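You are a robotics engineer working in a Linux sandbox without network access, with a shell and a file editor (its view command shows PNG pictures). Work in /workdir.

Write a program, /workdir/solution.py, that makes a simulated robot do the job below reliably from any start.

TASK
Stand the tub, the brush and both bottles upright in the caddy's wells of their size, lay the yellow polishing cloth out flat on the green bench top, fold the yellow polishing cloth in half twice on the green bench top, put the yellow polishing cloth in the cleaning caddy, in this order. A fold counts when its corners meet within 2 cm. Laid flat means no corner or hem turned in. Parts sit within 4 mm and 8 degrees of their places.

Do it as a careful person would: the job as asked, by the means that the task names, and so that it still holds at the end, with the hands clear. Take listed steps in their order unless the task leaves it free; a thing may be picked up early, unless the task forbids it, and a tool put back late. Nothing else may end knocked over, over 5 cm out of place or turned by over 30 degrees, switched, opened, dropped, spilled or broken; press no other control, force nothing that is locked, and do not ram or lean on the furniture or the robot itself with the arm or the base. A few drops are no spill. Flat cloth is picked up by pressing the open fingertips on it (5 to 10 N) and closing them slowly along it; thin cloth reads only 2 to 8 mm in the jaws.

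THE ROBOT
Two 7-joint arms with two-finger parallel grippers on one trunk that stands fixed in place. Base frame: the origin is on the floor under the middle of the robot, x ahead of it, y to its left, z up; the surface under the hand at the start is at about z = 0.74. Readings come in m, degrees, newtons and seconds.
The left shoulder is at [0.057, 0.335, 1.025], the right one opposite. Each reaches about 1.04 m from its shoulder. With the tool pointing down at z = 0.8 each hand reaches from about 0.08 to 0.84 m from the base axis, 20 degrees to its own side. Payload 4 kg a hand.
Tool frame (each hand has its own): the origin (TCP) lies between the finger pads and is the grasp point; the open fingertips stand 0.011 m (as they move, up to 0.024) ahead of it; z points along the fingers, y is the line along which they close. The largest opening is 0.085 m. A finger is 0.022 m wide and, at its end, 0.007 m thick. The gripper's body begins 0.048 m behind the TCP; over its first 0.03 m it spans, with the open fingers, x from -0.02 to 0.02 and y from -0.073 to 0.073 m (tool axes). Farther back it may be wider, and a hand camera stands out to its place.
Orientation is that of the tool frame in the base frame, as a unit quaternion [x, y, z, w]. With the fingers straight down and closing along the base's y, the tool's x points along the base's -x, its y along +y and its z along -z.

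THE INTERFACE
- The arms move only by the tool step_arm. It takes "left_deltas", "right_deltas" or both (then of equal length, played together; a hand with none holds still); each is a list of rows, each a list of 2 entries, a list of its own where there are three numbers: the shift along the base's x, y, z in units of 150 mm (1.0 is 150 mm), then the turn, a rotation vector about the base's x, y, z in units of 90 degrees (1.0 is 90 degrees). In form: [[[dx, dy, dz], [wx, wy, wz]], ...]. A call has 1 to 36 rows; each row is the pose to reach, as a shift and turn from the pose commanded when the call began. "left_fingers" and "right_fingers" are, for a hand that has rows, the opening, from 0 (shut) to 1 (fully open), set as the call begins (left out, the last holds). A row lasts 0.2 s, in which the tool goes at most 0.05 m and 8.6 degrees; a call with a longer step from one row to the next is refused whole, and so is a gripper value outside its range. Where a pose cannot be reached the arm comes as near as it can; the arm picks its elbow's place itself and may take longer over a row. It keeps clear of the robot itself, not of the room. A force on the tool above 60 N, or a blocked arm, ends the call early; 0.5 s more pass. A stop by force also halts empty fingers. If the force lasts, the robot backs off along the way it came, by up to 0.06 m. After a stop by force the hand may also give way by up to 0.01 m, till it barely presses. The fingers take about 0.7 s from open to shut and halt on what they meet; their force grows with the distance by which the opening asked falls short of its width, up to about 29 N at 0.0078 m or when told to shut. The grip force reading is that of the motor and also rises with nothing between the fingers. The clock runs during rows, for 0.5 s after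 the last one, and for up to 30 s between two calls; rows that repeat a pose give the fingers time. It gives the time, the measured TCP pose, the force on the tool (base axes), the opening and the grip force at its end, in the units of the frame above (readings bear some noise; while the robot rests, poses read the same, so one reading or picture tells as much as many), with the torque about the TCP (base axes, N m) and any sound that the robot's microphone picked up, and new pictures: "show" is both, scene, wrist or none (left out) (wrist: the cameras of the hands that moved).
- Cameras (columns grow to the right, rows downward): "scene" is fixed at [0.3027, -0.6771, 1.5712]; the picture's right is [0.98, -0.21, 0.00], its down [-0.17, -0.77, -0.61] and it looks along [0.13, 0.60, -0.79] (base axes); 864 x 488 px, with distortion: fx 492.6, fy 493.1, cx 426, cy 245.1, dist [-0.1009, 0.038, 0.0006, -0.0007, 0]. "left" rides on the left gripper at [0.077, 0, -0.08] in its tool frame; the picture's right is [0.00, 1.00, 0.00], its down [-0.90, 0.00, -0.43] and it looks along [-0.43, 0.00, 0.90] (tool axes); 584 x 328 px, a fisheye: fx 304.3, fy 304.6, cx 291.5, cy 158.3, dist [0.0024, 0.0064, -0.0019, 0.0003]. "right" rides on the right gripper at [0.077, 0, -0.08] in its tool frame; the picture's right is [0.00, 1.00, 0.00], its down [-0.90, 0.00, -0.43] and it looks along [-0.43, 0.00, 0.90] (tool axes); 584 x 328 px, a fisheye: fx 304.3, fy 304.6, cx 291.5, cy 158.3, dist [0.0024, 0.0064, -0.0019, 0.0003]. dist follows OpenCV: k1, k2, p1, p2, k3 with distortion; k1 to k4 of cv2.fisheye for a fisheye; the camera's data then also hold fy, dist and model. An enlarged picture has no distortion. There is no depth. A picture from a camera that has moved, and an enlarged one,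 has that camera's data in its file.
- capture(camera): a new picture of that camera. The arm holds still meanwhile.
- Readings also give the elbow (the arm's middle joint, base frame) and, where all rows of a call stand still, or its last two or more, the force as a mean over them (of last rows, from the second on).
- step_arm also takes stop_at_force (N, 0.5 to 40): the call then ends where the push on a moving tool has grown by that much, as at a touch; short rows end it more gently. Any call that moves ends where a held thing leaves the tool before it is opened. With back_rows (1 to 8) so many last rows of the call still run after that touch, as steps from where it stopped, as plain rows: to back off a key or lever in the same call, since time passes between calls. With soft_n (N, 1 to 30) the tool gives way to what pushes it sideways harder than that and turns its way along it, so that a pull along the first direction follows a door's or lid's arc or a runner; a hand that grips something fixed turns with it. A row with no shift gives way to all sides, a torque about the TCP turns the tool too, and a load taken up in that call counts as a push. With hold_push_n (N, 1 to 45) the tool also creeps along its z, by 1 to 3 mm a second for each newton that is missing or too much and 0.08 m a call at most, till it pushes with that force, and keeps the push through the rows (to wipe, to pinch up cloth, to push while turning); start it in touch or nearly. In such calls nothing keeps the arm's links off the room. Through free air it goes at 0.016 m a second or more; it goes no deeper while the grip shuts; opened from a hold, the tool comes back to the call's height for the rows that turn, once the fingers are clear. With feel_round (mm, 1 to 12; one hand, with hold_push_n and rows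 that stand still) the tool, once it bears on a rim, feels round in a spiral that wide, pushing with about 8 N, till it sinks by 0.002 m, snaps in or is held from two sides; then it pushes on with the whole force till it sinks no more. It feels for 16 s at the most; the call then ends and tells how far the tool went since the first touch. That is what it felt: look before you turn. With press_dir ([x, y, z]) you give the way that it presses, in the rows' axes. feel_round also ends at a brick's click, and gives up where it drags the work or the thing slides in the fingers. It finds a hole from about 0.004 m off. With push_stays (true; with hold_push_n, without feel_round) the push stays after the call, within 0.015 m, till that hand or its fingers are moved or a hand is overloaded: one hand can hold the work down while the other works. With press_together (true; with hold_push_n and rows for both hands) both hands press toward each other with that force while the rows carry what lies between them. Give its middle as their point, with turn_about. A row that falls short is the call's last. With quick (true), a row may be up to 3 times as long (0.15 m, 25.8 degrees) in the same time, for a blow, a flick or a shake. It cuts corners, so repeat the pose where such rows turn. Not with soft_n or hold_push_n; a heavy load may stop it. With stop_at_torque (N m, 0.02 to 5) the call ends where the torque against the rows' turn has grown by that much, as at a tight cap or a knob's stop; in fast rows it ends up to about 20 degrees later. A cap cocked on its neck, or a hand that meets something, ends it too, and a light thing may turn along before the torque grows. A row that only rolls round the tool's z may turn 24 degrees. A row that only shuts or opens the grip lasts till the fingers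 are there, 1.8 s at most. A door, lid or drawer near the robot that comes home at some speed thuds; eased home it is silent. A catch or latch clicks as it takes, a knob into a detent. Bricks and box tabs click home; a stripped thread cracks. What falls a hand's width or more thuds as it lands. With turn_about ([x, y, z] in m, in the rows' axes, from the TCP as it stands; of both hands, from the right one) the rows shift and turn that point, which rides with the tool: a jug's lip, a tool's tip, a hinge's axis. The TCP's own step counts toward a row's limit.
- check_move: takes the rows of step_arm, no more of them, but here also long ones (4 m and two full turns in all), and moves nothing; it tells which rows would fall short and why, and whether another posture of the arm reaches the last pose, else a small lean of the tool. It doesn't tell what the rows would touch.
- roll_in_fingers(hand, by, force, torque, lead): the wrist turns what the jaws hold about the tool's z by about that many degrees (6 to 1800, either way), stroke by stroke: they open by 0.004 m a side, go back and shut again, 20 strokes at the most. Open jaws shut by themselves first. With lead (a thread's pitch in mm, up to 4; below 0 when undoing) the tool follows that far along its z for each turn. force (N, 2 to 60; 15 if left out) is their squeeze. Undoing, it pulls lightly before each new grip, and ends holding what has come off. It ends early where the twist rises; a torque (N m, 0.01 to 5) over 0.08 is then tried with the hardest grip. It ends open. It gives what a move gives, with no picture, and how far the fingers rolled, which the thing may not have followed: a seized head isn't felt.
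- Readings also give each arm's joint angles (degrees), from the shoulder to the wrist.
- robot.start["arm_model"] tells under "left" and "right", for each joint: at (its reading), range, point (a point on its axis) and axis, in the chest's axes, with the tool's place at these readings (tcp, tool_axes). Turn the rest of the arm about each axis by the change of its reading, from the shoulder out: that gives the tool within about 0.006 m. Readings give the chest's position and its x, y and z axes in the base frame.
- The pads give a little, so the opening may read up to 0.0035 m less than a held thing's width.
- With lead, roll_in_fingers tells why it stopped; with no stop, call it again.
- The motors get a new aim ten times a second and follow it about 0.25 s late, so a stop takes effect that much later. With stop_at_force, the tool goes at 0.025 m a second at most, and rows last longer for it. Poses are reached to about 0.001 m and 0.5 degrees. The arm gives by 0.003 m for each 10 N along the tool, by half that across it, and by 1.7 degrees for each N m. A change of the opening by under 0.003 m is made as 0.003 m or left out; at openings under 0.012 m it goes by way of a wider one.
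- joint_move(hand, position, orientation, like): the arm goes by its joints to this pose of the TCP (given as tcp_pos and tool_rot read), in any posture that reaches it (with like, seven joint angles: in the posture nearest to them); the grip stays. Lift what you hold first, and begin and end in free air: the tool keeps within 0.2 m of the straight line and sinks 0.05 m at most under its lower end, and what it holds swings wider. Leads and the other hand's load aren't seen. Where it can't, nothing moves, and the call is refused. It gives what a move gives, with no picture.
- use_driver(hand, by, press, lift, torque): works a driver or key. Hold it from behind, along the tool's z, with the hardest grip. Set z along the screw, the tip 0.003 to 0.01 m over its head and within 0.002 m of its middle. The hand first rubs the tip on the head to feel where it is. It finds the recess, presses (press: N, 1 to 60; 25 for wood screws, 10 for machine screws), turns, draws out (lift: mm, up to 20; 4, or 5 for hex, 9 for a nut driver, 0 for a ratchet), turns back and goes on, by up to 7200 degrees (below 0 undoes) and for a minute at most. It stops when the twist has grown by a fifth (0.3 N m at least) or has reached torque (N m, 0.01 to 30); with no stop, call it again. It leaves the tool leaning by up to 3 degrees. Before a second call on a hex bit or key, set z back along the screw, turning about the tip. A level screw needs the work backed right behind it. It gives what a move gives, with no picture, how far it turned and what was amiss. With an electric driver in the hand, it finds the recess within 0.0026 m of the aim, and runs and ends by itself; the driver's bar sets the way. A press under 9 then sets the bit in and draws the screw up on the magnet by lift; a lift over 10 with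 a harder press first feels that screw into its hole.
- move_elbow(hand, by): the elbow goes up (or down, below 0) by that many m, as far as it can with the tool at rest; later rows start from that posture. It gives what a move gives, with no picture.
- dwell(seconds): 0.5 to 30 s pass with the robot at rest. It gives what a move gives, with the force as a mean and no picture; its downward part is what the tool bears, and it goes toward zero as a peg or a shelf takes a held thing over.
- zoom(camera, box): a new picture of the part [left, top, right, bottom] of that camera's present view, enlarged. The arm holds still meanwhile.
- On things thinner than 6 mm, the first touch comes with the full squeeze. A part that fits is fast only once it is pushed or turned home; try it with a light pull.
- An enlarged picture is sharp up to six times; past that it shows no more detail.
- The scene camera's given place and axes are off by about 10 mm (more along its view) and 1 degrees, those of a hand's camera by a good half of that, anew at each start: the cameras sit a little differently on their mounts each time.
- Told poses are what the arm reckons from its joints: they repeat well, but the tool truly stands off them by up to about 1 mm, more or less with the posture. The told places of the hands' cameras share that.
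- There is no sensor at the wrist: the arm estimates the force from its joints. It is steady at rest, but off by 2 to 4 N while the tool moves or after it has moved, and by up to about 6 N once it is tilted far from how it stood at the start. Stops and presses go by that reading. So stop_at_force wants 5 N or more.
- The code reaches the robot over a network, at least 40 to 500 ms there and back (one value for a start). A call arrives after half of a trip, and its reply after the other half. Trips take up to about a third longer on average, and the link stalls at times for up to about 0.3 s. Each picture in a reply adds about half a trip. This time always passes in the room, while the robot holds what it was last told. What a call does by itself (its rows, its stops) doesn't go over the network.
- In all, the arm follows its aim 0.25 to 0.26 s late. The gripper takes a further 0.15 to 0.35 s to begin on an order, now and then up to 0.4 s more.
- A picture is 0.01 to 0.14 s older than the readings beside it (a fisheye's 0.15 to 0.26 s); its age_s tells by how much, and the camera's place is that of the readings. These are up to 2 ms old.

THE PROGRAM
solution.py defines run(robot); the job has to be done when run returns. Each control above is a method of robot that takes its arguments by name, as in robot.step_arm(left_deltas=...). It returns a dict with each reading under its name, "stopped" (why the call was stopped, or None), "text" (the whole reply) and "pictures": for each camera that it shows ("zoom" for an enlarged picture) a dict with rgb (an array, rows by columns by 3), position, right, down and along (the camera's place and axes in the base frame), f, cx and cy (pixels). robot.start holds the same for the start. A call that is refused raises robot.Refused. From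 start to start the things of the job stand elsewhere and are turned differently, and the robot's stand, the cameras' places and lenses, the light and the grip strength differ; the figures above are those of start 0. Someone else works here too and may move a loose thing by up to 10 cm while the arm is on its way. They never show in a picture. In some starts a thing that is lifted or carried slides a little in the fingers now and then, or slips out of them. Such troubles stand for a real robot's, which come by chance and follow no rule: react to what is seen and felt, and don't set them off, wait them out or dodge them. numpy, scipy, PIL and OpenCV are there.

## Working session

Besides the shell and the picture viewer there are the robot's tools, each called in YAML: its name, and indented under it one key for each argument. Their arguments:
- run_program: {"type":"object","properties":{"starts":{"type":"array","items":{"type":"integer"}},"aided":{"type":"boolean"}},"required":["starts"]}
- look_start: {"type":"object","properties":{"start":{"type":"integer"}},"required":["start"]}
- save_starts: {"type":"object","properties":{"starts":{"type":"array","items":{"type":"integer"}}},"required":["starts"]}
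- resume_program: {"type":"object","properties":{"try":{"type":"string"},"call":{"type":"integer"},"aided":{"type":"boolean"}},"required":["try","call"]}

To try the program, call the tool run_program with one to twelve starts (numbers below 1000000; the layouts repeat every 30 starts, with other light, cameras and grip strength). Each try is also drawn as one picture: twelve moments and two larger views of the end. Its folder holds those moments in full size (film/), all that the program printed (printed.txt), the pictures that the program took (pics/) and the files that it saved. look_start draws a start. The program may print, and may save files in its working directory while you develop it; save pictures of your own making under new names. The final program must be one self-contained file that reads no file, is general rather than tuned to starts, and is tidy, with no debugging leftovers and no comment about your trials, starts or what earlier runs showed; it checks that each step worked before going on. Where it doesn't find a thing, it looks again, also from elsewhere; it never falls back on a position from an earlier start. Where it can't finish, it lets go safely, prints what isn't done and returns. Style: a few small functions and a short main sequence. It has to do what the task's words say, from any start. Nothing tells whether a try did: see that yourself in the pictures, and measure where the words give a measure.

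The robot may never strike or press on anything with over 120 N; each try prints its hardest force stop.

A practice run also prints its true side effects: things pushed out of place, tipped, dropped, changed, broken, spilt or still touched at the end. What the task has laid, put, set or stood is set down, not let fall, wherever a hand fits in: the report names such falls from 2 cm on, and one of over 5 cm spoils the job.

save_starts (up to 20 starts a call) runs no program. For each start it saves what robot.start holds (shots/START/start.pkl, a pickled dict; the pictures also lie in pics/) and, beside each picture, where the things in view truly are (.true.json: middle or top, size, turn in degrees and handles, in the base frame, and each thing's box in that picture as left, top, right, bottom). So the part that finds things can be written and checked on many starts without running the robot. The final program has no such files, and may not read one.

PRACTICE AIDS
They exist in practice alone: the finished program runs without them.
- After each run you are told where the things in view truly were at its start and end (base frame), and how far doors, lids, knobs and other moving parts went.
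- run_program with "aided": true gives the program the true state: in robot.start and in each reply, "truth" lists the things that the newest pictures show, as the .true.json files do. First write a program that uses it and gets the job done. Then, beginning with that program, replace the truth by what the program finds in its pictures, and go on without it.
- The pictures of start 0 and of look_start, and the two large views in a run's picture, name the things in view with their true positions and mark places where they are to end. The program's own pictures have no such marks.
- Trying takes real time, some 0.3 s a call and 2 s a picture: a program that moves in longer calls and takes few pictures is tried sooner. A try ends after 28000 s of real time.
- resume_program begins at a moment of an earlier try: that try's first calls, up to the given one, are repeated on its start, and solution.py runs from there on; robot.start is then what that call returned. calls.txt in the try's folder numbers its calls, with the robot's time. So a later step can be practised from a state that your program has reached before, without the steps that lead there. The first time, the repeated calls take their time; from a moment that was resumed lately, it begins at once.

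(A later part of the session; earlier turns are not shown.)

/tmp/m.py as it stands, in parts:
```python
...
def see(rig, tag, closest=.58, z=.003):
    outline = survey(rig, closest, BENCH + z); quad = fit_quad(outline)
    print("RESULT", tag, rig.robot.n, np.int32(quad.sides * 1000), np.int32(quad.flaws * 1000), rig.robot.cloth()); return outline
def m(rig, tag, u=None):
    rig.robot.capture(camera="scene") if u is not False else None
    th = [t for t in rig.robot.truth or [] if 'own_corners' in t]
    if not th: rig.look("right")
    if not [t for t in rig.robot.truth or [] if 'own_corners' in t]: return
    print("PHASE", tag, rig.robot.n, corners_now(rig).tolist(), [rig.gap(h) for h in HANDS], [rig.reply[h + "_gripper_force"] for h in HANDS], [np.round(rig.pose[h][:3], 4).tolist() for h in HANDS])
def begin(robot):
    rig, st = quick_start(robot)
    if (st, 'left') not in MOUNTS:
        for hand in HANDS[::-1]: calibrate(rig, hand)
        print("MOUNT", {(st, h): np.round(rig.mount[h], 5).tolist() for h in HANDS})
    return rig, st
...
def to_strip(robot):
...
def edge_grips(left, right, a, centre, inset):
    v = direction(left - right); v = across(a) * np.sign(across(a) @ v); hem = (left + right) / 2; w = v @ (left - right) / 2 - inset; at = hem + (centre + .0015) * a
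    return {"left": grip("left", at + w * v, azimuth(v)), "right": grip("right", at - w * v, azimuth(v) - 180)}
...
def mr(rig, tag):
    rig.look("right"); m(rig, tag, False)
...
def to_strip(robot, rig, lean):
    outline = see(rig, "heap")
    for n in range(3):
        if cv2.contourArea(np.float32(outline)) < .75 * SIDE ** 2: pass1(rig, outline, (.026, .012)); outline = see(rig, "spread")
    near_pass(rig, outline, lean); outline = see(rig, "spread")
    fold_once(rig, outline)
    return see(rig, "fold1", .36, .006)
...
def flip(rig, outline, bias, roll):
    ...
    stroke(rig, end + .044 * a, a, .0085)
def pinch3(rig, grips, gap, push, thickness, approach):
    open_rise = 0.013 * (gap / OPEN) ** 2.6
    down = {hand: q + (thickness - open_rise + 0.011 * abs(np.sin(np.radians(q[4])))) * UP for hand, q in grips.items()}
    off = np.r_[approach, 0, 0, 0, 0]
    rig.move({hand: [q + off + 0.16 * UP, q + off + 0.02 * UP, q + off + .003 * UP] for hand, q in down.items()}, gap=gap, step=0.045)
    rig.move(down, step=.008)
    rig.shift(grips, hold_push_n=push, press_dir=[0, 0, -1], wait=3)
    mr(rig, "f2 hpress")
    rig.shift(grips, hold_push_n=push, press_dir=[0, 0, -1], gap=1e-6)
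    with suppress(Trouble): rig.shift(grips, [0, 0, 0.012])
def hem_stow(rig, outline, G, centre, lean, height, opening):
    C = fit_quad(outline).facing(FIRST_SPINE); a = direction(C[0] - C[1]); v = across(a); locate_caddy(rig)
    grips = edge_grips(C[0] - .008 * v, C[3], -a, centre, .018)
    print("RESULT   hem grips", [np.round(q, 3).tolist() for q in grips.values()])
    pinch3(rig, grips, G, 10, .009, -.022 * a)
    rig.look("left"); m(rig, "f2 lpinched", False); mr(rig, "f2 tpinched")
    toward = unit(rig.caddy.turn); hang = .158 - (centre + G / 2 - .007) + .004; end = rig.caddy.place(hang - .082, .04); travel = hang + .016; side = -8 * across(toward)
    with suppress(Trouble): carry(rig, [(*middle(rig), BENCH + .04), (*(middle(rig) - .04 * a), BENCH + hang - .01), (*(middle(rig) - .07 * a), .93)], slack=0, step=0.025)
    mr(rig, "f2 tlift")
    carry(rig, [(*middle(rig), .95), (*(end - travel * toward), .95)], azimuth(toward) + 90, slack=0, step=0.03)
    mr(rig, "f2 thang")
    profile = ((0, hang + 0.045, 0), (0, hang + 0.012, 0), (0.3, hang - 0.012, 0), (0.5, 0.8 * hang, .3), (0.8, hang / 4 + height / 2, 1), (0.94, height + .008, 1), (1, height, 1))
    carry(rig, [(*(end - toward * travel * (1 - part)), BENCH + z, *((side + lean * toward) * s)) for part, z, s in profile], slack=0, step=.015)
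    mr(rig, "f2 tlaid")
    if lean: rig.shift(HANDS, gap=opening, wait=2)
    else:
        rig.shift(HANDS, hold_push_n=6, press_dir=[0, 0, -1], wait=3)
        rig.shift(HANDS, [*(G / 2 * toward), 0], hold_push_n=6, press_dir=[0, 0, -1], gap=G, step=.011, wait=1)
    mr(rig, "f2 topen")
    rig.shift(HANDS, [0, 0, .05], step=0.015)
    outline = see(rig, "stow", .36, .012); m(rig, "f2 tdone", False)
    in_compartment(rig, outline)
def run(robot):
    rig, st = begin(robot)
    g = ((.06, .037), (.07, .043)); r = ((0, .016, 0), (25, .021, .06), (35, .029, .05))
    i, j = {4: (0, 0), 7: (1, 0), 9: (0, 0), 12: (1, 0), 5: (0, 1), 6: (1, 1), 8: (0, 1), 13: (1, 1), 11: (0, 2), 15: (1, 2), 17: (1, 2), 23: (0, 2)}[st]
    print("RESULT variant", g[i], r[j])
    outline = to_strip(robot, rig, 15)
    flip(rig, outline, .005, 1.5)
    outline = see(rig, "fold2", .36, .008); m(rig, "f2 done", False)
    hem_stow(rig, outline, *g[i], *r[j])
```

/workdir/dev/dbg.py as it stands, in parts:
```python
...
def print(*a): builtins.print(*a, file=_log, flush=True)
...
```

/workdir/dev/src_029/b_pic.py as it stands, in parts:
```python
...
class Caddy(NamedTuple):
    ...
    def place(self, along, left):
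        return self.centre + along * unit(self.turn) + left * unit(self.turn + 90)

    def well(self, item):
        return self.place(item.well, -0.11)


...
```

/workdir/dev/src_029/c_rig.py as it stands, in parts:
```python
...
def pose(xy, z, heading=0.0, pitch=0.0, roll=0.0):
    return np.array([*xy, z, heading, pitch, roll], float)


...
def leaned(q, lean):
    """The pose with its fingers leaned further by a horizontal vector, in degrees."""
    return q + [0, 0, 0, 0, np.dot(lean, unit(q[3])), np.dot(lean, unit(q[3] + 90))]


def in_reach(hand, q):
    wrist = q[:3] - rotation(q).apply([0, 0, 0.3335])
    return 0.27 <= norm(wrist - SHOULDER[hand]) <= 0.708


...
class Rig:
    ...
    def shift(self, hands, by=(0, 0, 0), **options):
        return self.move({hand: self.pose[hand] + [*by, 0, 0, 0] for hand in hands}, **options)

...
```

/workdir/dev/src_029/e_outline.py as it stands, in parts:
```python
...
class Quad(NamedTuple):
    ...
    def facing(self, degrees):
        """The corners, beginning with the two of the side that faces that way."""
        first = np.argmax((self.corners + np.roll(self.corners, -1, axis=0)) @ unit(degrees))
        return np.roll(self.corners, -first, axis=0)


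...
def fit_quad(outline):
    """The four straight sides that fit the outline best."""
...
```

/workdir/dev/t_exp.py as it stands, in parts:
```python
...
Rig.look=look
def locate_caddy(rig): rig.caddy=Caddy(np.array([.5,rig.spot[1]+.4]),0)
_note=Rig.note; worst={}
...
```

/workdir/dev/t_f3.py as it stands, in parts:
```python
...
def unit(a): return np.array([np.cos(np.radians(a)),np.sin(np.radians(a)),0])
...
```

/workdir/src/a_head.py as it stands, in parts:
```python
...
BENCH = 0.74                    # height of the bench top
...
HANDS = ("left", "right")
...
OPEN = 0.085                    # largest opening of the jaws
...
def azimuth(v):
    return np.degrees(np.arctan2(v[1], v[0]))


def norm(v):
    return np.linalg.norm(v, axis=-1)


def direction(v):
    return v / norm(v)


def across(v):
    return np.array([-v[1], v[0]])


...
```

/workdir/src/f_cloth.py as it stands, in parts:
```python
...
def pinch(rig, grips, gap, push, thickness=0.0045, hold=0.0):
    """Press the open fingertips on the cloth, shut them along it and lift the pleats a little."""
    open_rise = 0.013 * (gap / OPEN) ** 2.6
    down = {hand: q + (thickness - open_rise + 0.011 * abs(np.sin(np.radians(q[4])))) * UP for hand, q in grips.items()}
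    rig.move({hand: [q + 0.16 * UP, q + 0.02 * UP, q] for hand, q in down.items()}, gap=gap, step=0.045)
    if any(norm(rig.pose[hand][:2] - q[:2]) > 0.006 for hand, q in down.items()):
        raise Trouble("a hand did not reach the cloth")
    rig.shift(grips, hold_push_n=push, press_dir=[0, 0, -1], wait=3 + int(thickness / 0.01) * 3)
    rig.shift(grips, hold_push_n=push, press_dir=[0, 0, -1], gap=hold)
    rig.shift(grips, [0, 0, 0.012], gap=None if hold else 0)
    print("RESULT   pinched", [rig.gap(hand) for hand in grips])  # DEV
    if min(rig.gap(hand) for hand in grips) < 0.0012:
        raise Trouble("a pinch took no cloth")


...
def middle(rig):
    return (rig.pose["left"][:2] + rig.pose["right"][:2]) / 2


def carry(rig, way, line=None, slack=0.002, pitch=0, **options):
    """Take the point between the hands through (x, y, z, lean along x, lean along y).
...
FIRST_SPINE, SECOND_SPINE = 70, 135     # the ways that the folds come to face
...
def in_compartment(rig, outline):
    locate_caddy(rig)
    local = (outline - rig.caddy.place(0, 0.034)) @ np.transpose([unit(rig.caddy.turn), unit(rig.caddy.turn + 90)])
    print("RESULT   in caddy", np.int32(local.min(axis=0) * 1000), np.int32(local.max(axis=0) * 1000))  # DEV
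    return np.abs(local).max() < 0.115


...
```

View /workdir/pics/v.png

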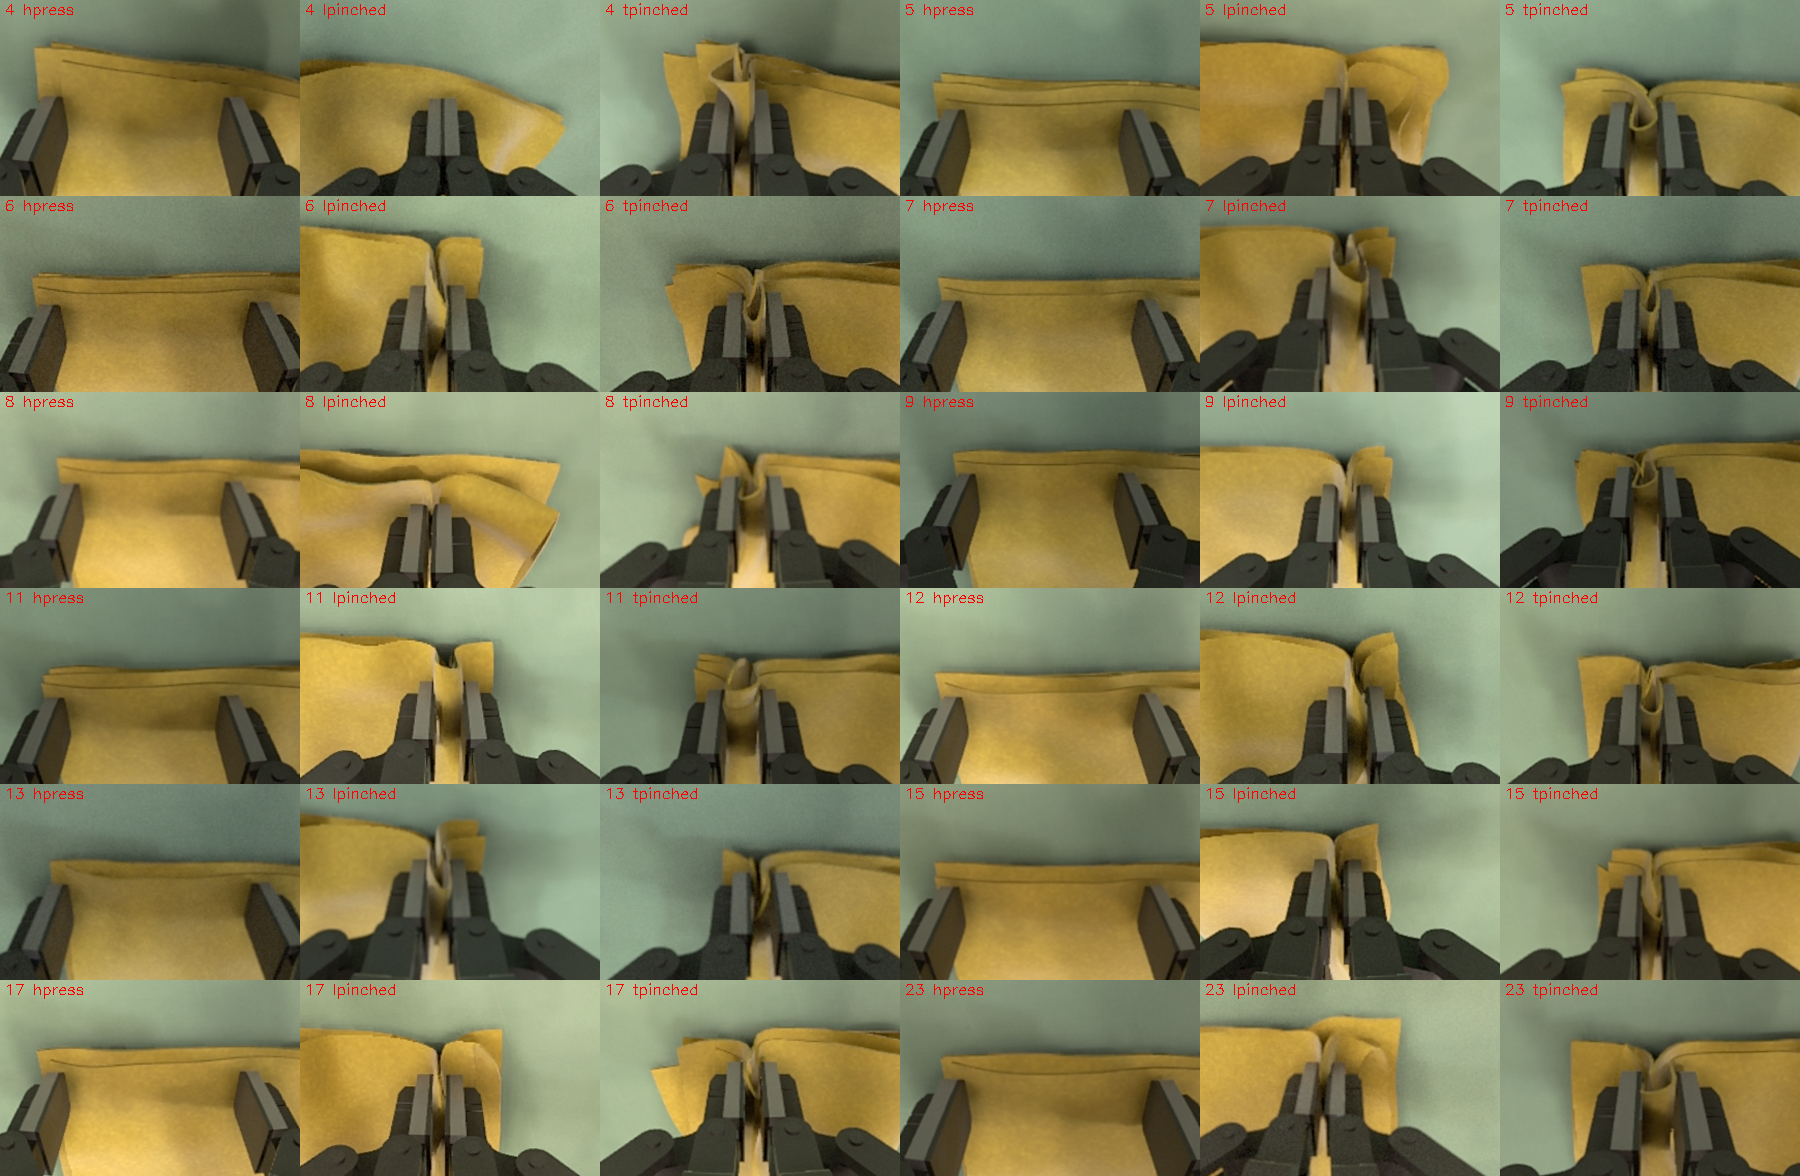

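```bash
cd /workdir
python3 - <<'E'
s=open('dev/e27.py').read()
head=s[:s.index('def run(robot)')]
head=head.replace('def pinch3(rig, grips, gap, push, thickness, approach):','def pinch3(rig, grips, gap, push, thickness, approach, hold):').replace('gap=1e-6)\n    with','gap=hold)\n    with')
head=head.replace('def hem_stow(rig, outline, G, centre, lean, height, opening):','def hem_stow(rig, outline, G, centre, hold, lean=35, height=.029, opening=.05):').replace('-.022 * a)','-.022 * a, hold)').replace('C[0] - .008 * v','C[0] - .003 * v')
rest='''def wall_stow(rig, outline, hold, last):
    C = fit_quad(outline).facing(FIRST_SPINE); locate_caddy(rig); a = direction(C[0] - C[1]); far = unit(rig.caddy.turn)
    with suppress(Trouble): pinch(rig, edge_grips(C[1], C[2], a, .035, .018), OPEN, 10, .009, hold)
    mr(rig, "f2 tpinched")
    half = norm(rig.pose["left"][:2] - middle(rig))
    def at(x, z, side):
        xy = rig.caddy.place(x, .04); right = xy - half * across(far)
        lean = next((l for l in (f * far - side * across(far) for f in np.arange(0, 50, 1.)) if in_reach("right", leaned(pose(right, BENCH + z), l))), 50 * far)
        return (*xy, BENCH + z, *lean)
    way = [at(*p) for p in ((.122, .16, -8), (.122, .112, -8), (.09, .098, -8), (last + .032, .06, 0), (last + .008, .026, 8), (last, .014, 8))]
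    print("RESULT   leans", np.int32(way)[:, 3:].tolist())
    way[-1] = np.add(way[-1], [0, 0, .02 * np.sin(np.radians(way[-1][3])), 0, 0])
    carry(rig, [(*middle(rig), .93), np.add(way[0], [0, 0, .04, 0, 0]), way[0]], azimuth(far) + 90, slack=0, step=0.03)
    mr(rig, "f2 thang")
    carry(rig, way[1:], slack=0, step=.015)
    mr(rig, "f2 tlaid")
    rig.shift(HANDS, gap=0.04, wait=2)
    mr(rig, "f2 topen")
    rig.shift(HANDS, [0, 0, .016], step=0.01)
    rig.shift(HANDS, [*(-0.05 * far), 0], step=0.01)
    outline = see(rig, "stow", .36, .012); m(rig, "f2 tdone", False)
    in_compartment(rig, outline)
def run(robot):
    rig, st = begin(robot)
    f, *p = {4: (wall_stow, .012, .028), 5: (wall_stow, 1e-6, .022), 8: (wall_stow, .012, .022), 9: (wall_stow, 1e-6, .028), 11: (wall_stow, .012, .028), 17: (wall_stow, 1e-6, .028), 23: (wall_stow, .012, .022),
             6: (hem_stow, .07, .043, .012), 7: (hem_stow, .08, .048, .012), 12: (hem_stow, .07, .043, .0135), 13: (hem_stow, .08, .048, .0135), 15: (hem_stow, .07, .043, .0105)}[st]
    print("RESULT variant", f.__name__, p)
    outline = to_strip(robot, rig, 15)
    flip(rig, outline, .005, 1.5)
    outline = see(rig, "fold2", .36, .008); m(rig, "f2 done", False)
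    f(rig, outline, *p)
'''
open('dev/e28.py','w').write(head+rest)
E
sed -i 's/Caddy(np.array(\[.5,rig.spot\[1\]+.4\]),0)/Caddy(np.array(eval(os.environ.get("CAD","[.5,.165]"))),0)/' dev/t_exp.py
cat dev/common.py dev/e28.py > /tmp/e.py; CAD='[.505,.27]' ST='(4,7)' python3 dev/t_exp.py /tmp/e.py 2>&1 | grep -v PHASE | cut -c1-200 | tail -22;  CAD='[.6,.162]' ST='(8,)' python3 dev/t_exp.py /tmp/e.py 2>&1 | grep leans; cat dev/known.py dev/common.py dev/e28.py > /tmp/m.py; dev/build.sh /tmp/m.py
```

```text
RESULT   pinched [0.003, 0.003]
RESULT   pinched [0.003, 0.003]
RESULT   hanging [0.003, 0.003]
RESULT   pinched [0.003, 0.003]
RESULT   aim [-209.   349.7]
RESULT   pinched [0.003, 0.003]
RESULT   leans [[27, 8], [24, 8], [17, 8], [21, 0], [28, -8], [26, -8]]
RESULT   in caddy [-117 -239] [ 60 -56]
time 120.1 {'pinch': np.float64(0.035), 'carry': np.float64(0.049), 'rise': np.float64(0.046), 'flip': np.float64(0.049), 'stroke': np.float64(0.046), 'wall_stow': np.float64(0.053)}
RESULT variant hem_stow [0.08, 0.048, 0.012]
RESULT   grips [ 0.49  -0.235] [0.362, -0.288, 0.74, 7.719, 0.0, 0.0] -90 [0.448, -0.384, 0.74, -42.344, 0.0, 0.0] 0 [0, 0]
RESULT   pinched [0.003, 0.003]
RESULT   span 0.240 {'left': np.float64(-90.00000000000001), 'right': np.float64(-3.552713678800501e-15)} [0.003, 0.003]
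RESULT   grips [ 0.49  -0.235] [0.336, -0.094, 0.74, -91.328, 0.0, 0.0] [0.329, -0.376, 0.74, 88.672, 0.0, 0.0] [ 0.9997 -0.0232]
RESULT   pinched [0.003, 0.003]
RESULT   pinched [0.003, 0.003]
RESULT   hanging [0.003, 0.003]
RESULT   pinched [0.003, 0.003]
RESULT   aim [-209.   349.7]
RESULT   hem grips [[0.586, -0.251, 0.74, 44.522, 0.0, 0.0], [0.499, -0.337, 0.74, -135.478, 0.0, 0.0]]
RESULT   in caddy [-117 -239] [ 60 -56]
time 122.19999999999999 {'pinch': np.float64(0.035), 'carry': np.float64(0.049), 'rise': np.float64(0.046), 'flip': np.float64(0.049), 'stroke': np.float64(0.046), 'pinch3': np.float64(0.057), 'hem_st
RESULT   leans [[24, 8], [22, 8], [16, 8], [15, 0], [17, -8], [16, -8]]
```

run_program:
  starts: [4,5,6,7,8,9,11,12,13,15,17,23]
  aided: true

```text
start 4: the program ran to its end; ended at 274 s after 107 calls; force stops 0; side effects: none; picture: runs/041_start4/film.png
truly, at the start (base frame, m): cleaning caddy middle [0.44, 0.063, 0.754], turned -92.0 degrees; green swab tub middle [0.258, 0.167, 0.78], turned -92.0 degrees; blue screen spray middle [0.252, 0.037, 0.792], turned -92.0 degrees; red keyboard brush middle [0.255, 0.099, 0.78], turned -92.0 degrees; orange dropper bottle middle [0.25, -0.021, 0.779], turned -92.0 degrees; yellow polishing cloth middle [0.395, -0.337, 0.759], its own corners [[0.462, -0.36, 0.741], [0.472, -0.266, 0.741], [0.305, -0.354, 0.741], [0.391, -0.463, 0.741]], 25% lying open; green bench top top [0.53, -0.355, 0.74], turned -90.0 degrees; cleaning caddy top [0.441, 0.097, 0.744], turned -92.0 degrees; bottle tray middle [0.254, 0.079, 0.744], turned -92.0 degrees
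truly, at the end (base frame, m): cleaning caddy middle [0.44, 0.063, 0.754], turned -92.0 degrees; green swab tub middle [0.258, 0.167, 0.78], turned -92.0 degrees; blue screen spray middle [0.252, 0.037, 0.792], turned -92.0 degrees; red keyboard brush middle [0.255, 0.099, 0.78], turned -92.0 degrees; orange dropper bottle middle [0.25, -0.021, 0.779], turned -92.0 degrees; yellow polishing cloth middle [0.488, 0.1, 0.753], its own corners [[0.541, 0.021, 0.772], [0.534, 0.024, 0.779], [0.532, 0.019, 0.768], [0.543, 0.023, 0.772]], 21% lying open; green bench top top [0.53, -0.355, 0.74], turned -90.0 degrees; cleaning caddy top [0.441, 0.097, 0.744], turned -92.0 degrees; bottle tray middle [0.254, 0.079, 0.744], turned -92.0 degrees

start 5: the program ran to its end; ended at 267 s after 102 calls; force stops 0; side effects: none; picture: runs/041_start5/film.png
truly, at the start (base frame, m): cleaning caddy middle [0.555, 0.17, 0.754], turned -90.0 degrees; green swab tub middle [0.361, 0.256, 0.78], turned -90.0 degrees; blue screen spray middle [0.361, 0.126, 0.792], turned -90.0 degrees; red keyboard brush middle [0.361, 0.188, 0.78], turned -90.0 degrees; orange dropper bottle middle [0.36, 0.068, 0.779], turned -90.0 degrees; yellow polishing cloth middle [0.495, -0.237, 0.759], its own corners [[0.562, -0.26, 0.741], [0.572, -0.166, 0.741], [0.405, -0.254, 0.741], [0.491, -0.363, 0.741]], 25% lying open; green bench top top [0.63, -0.255, 0.74], turned -90.0 degrees; cleaning caddy top [0.555, 0.204, 0.744], turned -90.0 degrees; bottle tray middle [0.361, 0.168, 0.744], turned -90.0 degrees
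truly, at the end (base frame, m): cleaning caddy middle [0.555, 0.17, 0.754], turned -90.0 degrees; green swab tub middle [0.361, 0.256, 0.78], turned -90.0 degrees; blue screen spray middle [0.361, 0.126, 0.792], turned -90.0 degrees; red keyboard brush middle [0.361, 0.188, 0.78], turned -90.0 degrees; orange dropper bottle middle [0.36, 0.068, 0.779], turned -90.0 degrees; yellow polishing cloth middle [0.591, 0.21, 0.751], its own corners [[0.657, 0.14, 0.773], [0.653, 0.145, 0.778], [0.651, 0.137, 0.762], [0.658, 0.144, 0.769]], 24% lying open; green bench top top [0.63, -0.255, 0.74], turned -90.0 degrees; cleaning caddy top [0.555, 0.204, 0.744], turned -90.0 degrees; bottle tray middle [0.361, 0.168, 0.744], turned -90.0 degrees

start 6: the program ran to its end; ended at 228 s after 92 calls; force stops 0; side effects: polishing cloth is still touched; picture: runs/041_start6/film.png
truly, at the start (base frame, m): cleaning caddy middle [0.549, 0.18, 0.754], turned -90.0 degrees; green swab tub middle [0.351, 0.28, 0.78], turned -88.0 degrees; blue screen spray middle [0.355, 0.15, 0.792], turned -88.0 degrees; red keyboard brush middle [0.353, 0.212, 0.78], turned -88.0 degrees; orange dropper bottle middle [0.357, 0.092, 0.779], turned -88.0 degrees; yellow polishing cloth middle [0.495, -0.237, 0.759], its own corners [[0.562, -0.26, 0.741], [0.572, -0.166, 0.741], [0.405, -0.254, 0.741], [0.491, -0.363, 0.741]], 25% lying open; green bench top top [0.63, -0.255, 0.74], turned -90.0 degrees; cleaning caddy top [0.549, 0.214, 0.744], turned -90.0 degrees; bottle tray middle [0.354, 0.192, 0.744], turned -88.0 degrees
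truly, at the end (base frame, m): cleaning caddy middle [0.549, 0.18, 0.754], turned -90.0 degrees; green swab tub middle [0.351, 0.28, 0.78], turned -88.0 degrees; blue screen spray middle [0.355, 0.15, 0.792], turned -88.0 degrees; red keyboard brush middle [0.353, 0.212, 0.78], turned -88.0 degrees; orange dropper bottle middle [0.357, 0.092, 0.779], turned -88.0 degrees; yellow polishing cloth middle [0.462, 0.223, 0.812], its own corners [[0.535, 0.149, 0.745], [0.514, 0.241, 0.748], [0.461, 0.147, 0.936], [0.525, 0.138, 0.745]], 16% lying open; green bench top top [0.63, -0.255, 0.74], turned -90.0 degrees; cleaning caddy top [0.549, 0.214, 0.744], turned -90.0 degrees; bottle tray middle [0.354, 0.192, 0.744], turned -88.0 degrees

start 7: the program ran to its end; ended at 290 s after 110 calls; force stops 0; side effects: none; picture: runs/041_start7/film.png
truly, at the start (base frame, m): cleaning caddy middle [0.44, 0.168, 0.754], turned -88.0 degrees; green swab tub middle [0.268, 0.258, 0.78], turned -90.0 degrees; blue screen spray middle [0.268, 0.128, 0.792], turned -90.0 degrees; red keyboard brush middle [0.268, 0.19, 0.78], turned -90.0 degrees; orange dropper bottle middle [0.268, 0.07, 0.779], turned -90.0 degrees; yellow polishing cloth middle [0.395, -0.237, 0.759], its own corners [[0.462, -0.26, 0.741], [0.472, -0.166, 0.741], [0.305, -0.254, 0.741], [0.391, -0.363, 0.741]], 25% lying open; green bench top top [0.53, -0.255, 0.74], turned -90.0 degrees; cleaning caddy top [0.439, 0.202, 0.744], turned -88.0 degrees; bottle tray middle [0.268, 0.17, 0.744], turned -90.0 degrees
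truly, at the end (base frame, m): cleaning caddy middle [0.44, 0.168, 0.754], turned -88.0 degrees; green swab tub middle [0.268, 0.258, 0.78], turned -90.0 degrees; blue screen spray middle [0.268, 0.128, 0.792], turned -90.0 degrees; red keyboard brush middle [0.268, 0.19, 0.78], turned -90.0 degrees; orange dropper bottle middle [0.268, 0.07, 0.779], turned -90.0 degrees; yellow polishing cloth middle [0.428, 0.209, 0.753], its own corners [[0.502, 0.146, 0.747], [0.502, 0.14, 0.748], [0.498, 0.142, 0.751], [0.497, 0.15, 0.745]], 22% lying open; green bench top top [0.53, -0.255, 0.74], turned -90.0 degrees; cleaning caddy top [0.439, 0.202, 0.744], turned -88.0 degrees; bottle tray middle [0.268, 0.17, 0.744], turned -90.0 degrees

start 8: the program ran to its end; ended at 262 s after 106 calls; force stops 0; side effects: none; picture: runs/041_start8/film.png
truly, at the start (base frame, m): cleaning caddy middle [0.6, 0.162, 0.754], turned -90.0 degrees; green swab tub middle [0.403, 0.246, 0.78], turned -90.0 degrees; blue screen spray middle [0.404, 0.116, 0.792], turned -90.0 degrees; red keyboard brush middle [0.404, 0.178, 0.78], turned -90.0 degrees; orange dropper bottle middle [0.405, 0.058, 0.779], turned -90.0 degrees; yellow polishing cloth middle [0.545, -0.237, 0.759], its own corners [[0.612, -0.26, 0.741], [0.622, -0.166, 0.741], [0.455, -0.254, 0.741], [0.541, -0.363, 0.741]], 25% lying open; green bench top top [0.68, -0.255, 0.74], turned -90.0 degrees; cleaning caddy top [0.6, 0.196, 0.744], turned -90.0 degrees; bottle tray middle [0.404, 0.158, 0.744], turned -90.0 degrees
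truly, at the end (base frame, m): cleaning caddy middle [0.6, 0.162, 0.754], turned -90.0 degrees; green swab tub middle [0.403, 0.246, 0.78], turned -90.0 degrees; blue screen spray middle [0.404, 0.116, 0.792], turned -90.0 degrees; red keyboard brush middle [0.404, 0.178, 0.78], turned -90.0 degrees; orange dropper bottle middle [0.405, 0.058, 0.779], turned -90.0 degrees; yellow polishing cloth middle [0.63, 0.2, 0.751], its own corners [[0.702, 0.124, 0.747], [0.699, 0.124, 0.758], [0.699, 0.122, 0.76], [0.701, 0.126, 0.745]], 24% lying open; green bench top top [0.68, -0.255, 0.74], turned -90.0 degrees; cleaning caddy top [0.6, 0.196, 0.744], turned -90.0 degrees; bottle tray middle [0.404, 0.158, 0.744], turned -90.0 degrees

start 9: the program ran to its end; ended at 267 s after 103 calls; force stops 0; side effects: none; picture: runs/041_start9/film.png
truly, at the start (base frame, m): cleaning caddy middle [0.502, 0.157, 0.754], turned -88.0 degrees; green swab tub middle [0.311, 0.287, 0.78], turned -88.0 degrees; blue screen spray middle [0.315, 0.157, 0.792], turned -88.0 degrees; red keyboard brush middle [0.313, 0.219, 0.78], turned -88.0 degrees; orange dropper bottle middle [0.317, 0.099, 0.779], turned -88.0 degrees; yellow polishing cloth middle [0.445, -0.237, 0.759], its own corners [[0.512, -0.26, 0.741], [0.522, -0.166, 0.741], [0.355, -0.254, 0.741], [0.441, -0.363, 0.741]], 25% lying open; green bench top top [0.58, -0.255, 0.74], turned -90.0 degrees; cleaning caddy top [0.501, 0.191, 0.744], turned -88.0 degrees; bottle tray middle [0.314, 0.199, 0.744], turned -88.0 degrees
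truly, at the end (base frame, m): cleaning caddy middle [0.502, 0.157, 0.754], turned -88.0 degrees; green swab tub middle [0.311, 0.287, 0.78], turned -88.0 degrees; blue screen spray middle [0.315, 0.157, 0.792], turned -88.0 degrees; red keyboard brush middle [0.313, 0.219, 0.78], turned -88.0 degrees; orange dropper bottle middle [0.317, 0.099, 0.779], turned -88.0 degrees; yellow polishing cloth middle [0.535, 0.193, 0.753], its own corners [[0.605, 0.114, 0.747], [0.604, 0.121, 0.757], [0.6, 0.119, 0.758], [0.601, 0.118, 0.745]], 23% lying open; green bench top top [0.58, -0.255, 0.74], turned -90.0 degrees; cleaning caddy top [0.501, 0.191, 0.744], turned -88.0 degrees; bottle tray middle [0.314, 0.199, 0.744], turned -88.0 degrees

start 11: the program ran to its end; ended at 256 s after 103 calls; force stops 0; side effects: none; picture: runs/041_start11/film.png
truly, at the start (base frame, m): cleaning caddy middle [0.555, 0.22, 0.754], turned -90.0 degrees; green swab tub middle [0.363, 0.331, 0.78], turned -90.0 degrees; blue screen spray middle [0.362, 0.201, 0.792], turned -90.0 degrees; red keyboard brush middle [0.363, 0.263, 0.78], turned -90.0 degrees; orange dropper bottle middle [0.362, 0.143, 0.779], turned -90.0 degrees; yellow polishing cloth middle [0.495, -0.187, 0.759], its own corners [[0.562, -0.21, 0.741], [0.572, -0.116, 0.741], [0.405, -0.204, 0.741], [0.491, -0.313, 0.741]], 25% lying open; green bench top top [0.63, -0.205, 0.74], turned -90.0 degrees; cleaning caddy top [0.555, 0.254, 0.744], turned -90.0 degrees; bottle tray middle [0.362, 0.243, 0.744], turned -90.0 degrees
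truly, at the end (base frame, m): cleaning caddy middle [0.555, 0.22, 0.754], turned -90.0 degrees; green swab tub middle [0.363, 0.331, 0.78], turned -90.0 degrees; blue screen spray middle [0.362, 0.201, 0.792], turned -90.0 degrees; red keyboard brush middle [0.363, 0.263, 0.78], turned -90.0 degrees; orange dropper bottle middle [0.362, 0.143, 0.779], turned -90.0 degrees; yellow polishing cloth middle [0.593, 0.262, 0.752], its own corners [[0.657, 0.185, 0.765], [0.652, 0.19, 0.772], [0.65, 0.195, 0.773], [0.658, 0.191, 0.768]], 24% lying open; green bench top top [0.63, -0.205, 0.74], turned -90.0 degrees; cleaning caddy top [0.555, 0.254, 0.744], turned -90.0 degrees; bottle tray middle [0.362, 0.243, 0.744], turned -90.0 degrees

start 12: the program ran to its end; ended at 231 s after 93 calls; force stops 0; side effects: polishing cloth is still touched; picture: runs/041_start12/film.png
truly, at the start (base frame, m): cleaning caddy middle [0.443, 0.207, 0.754], turned -91.0 degrees; green swab tub middle [0.257, 0.243, 0.78], turned -93.0 degrees; blue screen spray middle [0.25, 0.113, 0.792], turned -93.0 degrees; red keyboard brush middle [0.253, 0.175, 0.78], turned -93.0 degrees; orange dropper bottle middle [0.247, 0.055, 0.779], turned -93.0 degrees; yellow polishing cloth middle [0.395, -0.237, 0.759], its own corners [[0.462, -0.26, 0.741], [0.472, -0.166, 0.741], [0.305, -0.254, 0.741], [0.391, -0.363, 0.741]], 25% lying open; green bench top top [0.53, -0.255, 0.74], turned -90.0 degrees; cleaning caddy top [0.444, 0.241, 0.744], turned -91.0 degrees; bottle tray middle [0.252, 0.155, 0.744], turned -93.0 degrees
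truly, at the end (base frame, m): cleaning caddy middle [0.443, 0.207, 0.754], turned -91.0 degrees; green swab tub middle [0.257, 0.243, 0.78], turned -93.0 degrees; blue screen spray middle [0.25, 0.113, 0.792], turned -93.0 degrees; red keyboard brush middle [0.253, 0.175, 0.78], turned -93.0 degrees; orange dropper bottle middle [0.247, 0.055, 0.779], turned -93.0 degrees; yellow polishing cloth middle [0.484, -0.09, 0.804], its own corners [[0.532, -0.151, 0.745], [0.52, -0.104, 0.759], [0.455, -0.122, 0.941], [0.53, -0.138, 0.741]], 15% lying open; green bench top top [0.53, -0.255, 0.74], turned -90.0 degrees; cleaning caddy top [0.444, 0.241, 0.744], turned -91.0 degrees; bottle tray middle [0.252, 0.155, 0.744], turned -93.0 degrees

start 13: the program ran to its end; ended at 261 s after 107 calls; force stops 0; side effects: none; picture: runs/041_start13/film.png
truly, at the start (base frame, m): cleaning caddy middle [0.495, 0.158, 0.754], turned -91.0 degrees; green swab tub middle [0.308, 0.288, 0.78], turned -90.0 degrees; blue screen spray middle [0.309, 0.158, 0.792], turned -90.0 degrees; red keyboard brush middle [0.308, 0.22, 0.78], turned -90.0 degrees; orange dropper bottle middle [0.309, 0.1, 0.779], turned -90.0 degrees; yellow polishing cloth middle [0.445, -0.237, 0.759], its own corners [[0.512, -0.26, 0.741], [0.522, -0.166, 0.741], [0.355, -0.254, 0.741], [0.441, -0.363, 0.741]], 25% lying open; green bench top top [0.58, -0.255, 0.74], turned -90.0 degrees; cleaning caddy top [0.496, 0.192, 0.744], turned -91.0 degrees; bottle tray middle [0.308, 0.2, 0.744], turned -90.0 degrees
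truly, at the end (base frame, m): cleaning caddy middle [0.495, 0.158, 0.754], turned -91.0 degrees; green swab tub middle [0.308, 0.288, 0.78], turned -90.0 degrees; blue screen spray middle [0.309, 0.158, 0.792], turned -90.0 degrees; red keyboard brush middle [0.308, 0.22, 0.78], turned -90.0 degrees; orange dropper bottle middle [0.309, 0.1, 0.779], turned -90.0 degrees; yellow polishing cloth middle [0.437, 0.215, 0.762], its own corners [[0.446, 0.141, 0.746], [0.415, 0.199, 0.748], [0.535, 0.124, 0.745], [0.44, 0.14, 0.745]], 26% lying open; green bench top top [0.58, -0.255, 0.74], turned -90.0 degrees; cleaning caddy top [0.496, 0.192, 0.744], turned -91.0 degrees; bottle tray middle [0.308, 0.2, 0.744], turned -90.0 degrees

start 15: the program ran to its end; ended at 281 s after 110 calls; force stops 0; side effects: none; picture: runs/041_start15/film.png
truly, at the start (base frame, m): cleaning caddy middle [0.499, 0.114, 0.754], turned -90.0 degrees; green swab tub middle [0.324, 0.199, 0.78], turned -91.0 degrees; blue screen spray middle [0.32, 0.069, 0.792], turned -91.0 degrees; red keyboard brush middle [0.322, 0.131, 0.78], turned -91.0 degrees; orange dropper bottle middle [0.319, 0.011, 0.779], turned -91.0 degrees; yellow polishing cloth middle [0.445, -0.287, 0.759], its own corners [[0.512, -0.31, 0.741], [0.522, -0.216, 0.741], [0.355, -0.304, 0.741], [0.441, -0.413, 0.741]], 25% lying open; green bench top top [0.58, -0.305, 0.74], turned -90.0 degrees; cleaning caddy top [0.5, 0.148, 0.744], turned -90.0 degrees; bottle tray middle [0.321, 0.111, 0.744], turned -91.0 degrees
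truly, at the end (base frame, m): cleaning caddy middle [0.499, 0.114, 0.754], turned -90.0 degrees; green swab tub middle [0.324, 0.199, 0.78], turned -91.0 degrees; blue screen spray middle [0.32, 0.069, 0.792], turned -91.0 degrees; red keyboard brush middle [0.322, 0.131, 0.78], turned -91.0 degrees; orange dropper bottle middle [0.319, 0.011, 0.779], turned -91.0 degrees; yellow polishing cloth middle [0.501, 0.153, 0.751], its own corners [[0.566, 0.079, 0.746], [0.565, 0.075, 0.755], [0.551, 0.076, 0.75], [0.578, 0.088, 0.745]], 25% lying open; green bench top top [0.58, -0.305, 0.74], turned -90.0 degrees; cleaning caddy top [0.5, 0.148, 0.744], turned -90.0 degrees; bottle tray middle [0.321, 0.111, 0.744], turned -91.0 degrees

start 17: the program ran to its end; ended at 290 s after 103 calls; force stops 0; side effects: none; picture: runs/041_start17/film.png
truly, at the start (base frame, m): cleaning caddy middle [0.543, 0.221, 0.754], turned -87.0 degrees; green swab tub middle [0.362, 0.31, 0.78], turned -94.0 degrees; blue screen spray middle [0.353, 0.18, 0.792], turned -94.0 degrees; red keyboard brush middle [0.357, 0.242, 0.78], turned -94.0 degrees; orange dropper bottle middle [0.349, 0.122, 0.779], turned -94.0 degrees; yellow polishing cloth middle [0.495, -0.187, 0.759], its own corners [[0.562, -0.21, 0.741], [0.572, -0.116, 0.741], [0.405, -0.204, 0.741], [0.491, -0.313, 0.741]], 25% lying open; green bench top top [0.63, -0.205, 0.74], turned -90.0 degrees; cleaning caddy top [0.542, 0.255, 0.744], turned -87.0 degrees; bottle tray middle [0.356, 0.222, 0.744], turned -94.0 degrees
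truly, at the end (base frame, m): cleaning caddy middle [0.543, 0.221, 0.754], turned -87.0 degrees; green swab tub middle [0.362, 0.31, 0.78], turned -94.0 degrees; blue screen spray middle [0.353, 0.18, 0.792], turned -94.0 degrees; red keyboard brush middle [0.357, 0.242, 0.78], turned -94.0 degrees; orange dropper bottle middle [0.349, 0.122, 0.779], turned -94.0 degrees; yellow polishing cloth middle [0.581, 0.253, 0.753], its own corners [[0.647, 0.187, 0.769], [0.643, 0.186, 0.775], [0.645, 0.181, 0.765], [0.648, 0.192, 0.768]], 23% lying open; green bench top top [0.63, -0.205, 0.74], turned -90.0 degrees; cleaning caddy top [0.542, 0.255, 0.744], turned -87.0 degrees; bottle tray middle [0.356, 0.222, 0.744], turned -94.0 degrees

start 23: the program ran to its end; ended at 248 s after 103 calls; force stops 0; side effects: none; picture: runs/041_start23/film.png
truly, at the start (base frame, m): cleaning caddy middle [0.505, 0.27, 0.754], turned -90.0 degrees; green swab tub middle [0.331, 0.367, 0.78], turned -91.0 degrees; blue screen spray middle [0.329, 0.237, 0.792], turned -91.0 degrees; red keyboard brush middle [0.33, 0.299, 0.78], turned -91.0 degrees; orange dropper bottle middle [0.327, 0.179, 0.779], turned -91.0 degrees; yellow polishing cloth middle [0.445, -0.137, 0.759], its own corners [[0.512, -0.16, 0.741], [0.522, -0.066, 0.741], [0.355, -0.154, 0.741], [0.441, -0.263, 0.741]], 25% lying open; green bench top top [0.58, -0.155, 0.74], turned -90.0 degrees; cleaning caddy top [0.505, 0.304, 0.744], turned -90.0 degrees; bottle tray middle [0.33, 0.279, 0.744], turned -91.0 degrees
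truly, at the end (base frame, m): cleaning caddy middle [0.505, 0.27, 0.754], turned -90.0 degrees; green swab tub middle [0.331, 0.367, 0.78], turned -91.0 degrees; blue screen spray middle [0.329, 0.237, 0.792], turned -91.0 degrees; red keyboard brush middle [0.33, 0.299, 0.78], turned -91.0 degrees; orange dropper bottle middle [0.327, 0.179, 0.779], turned -91.0 degrees; yellow polishing cloth middle [0.545, 0.301, 0.753], its own corners [[0.608, 0.225, 0.767], [0.604, 0.223, 0.771], [0.599, 0.217, 0.76], [0.608, 0.228, 0.763]], 23% lying open; green bench top top [0.58, -0.155, 0.74], turned -90.0 degrees; cleaning caddy top [0.505, 0.304, 0.744], turned -90.0 degrees; bottle tray middle [0.33, 0.279, 0.744], turned -91.0 degrees
```

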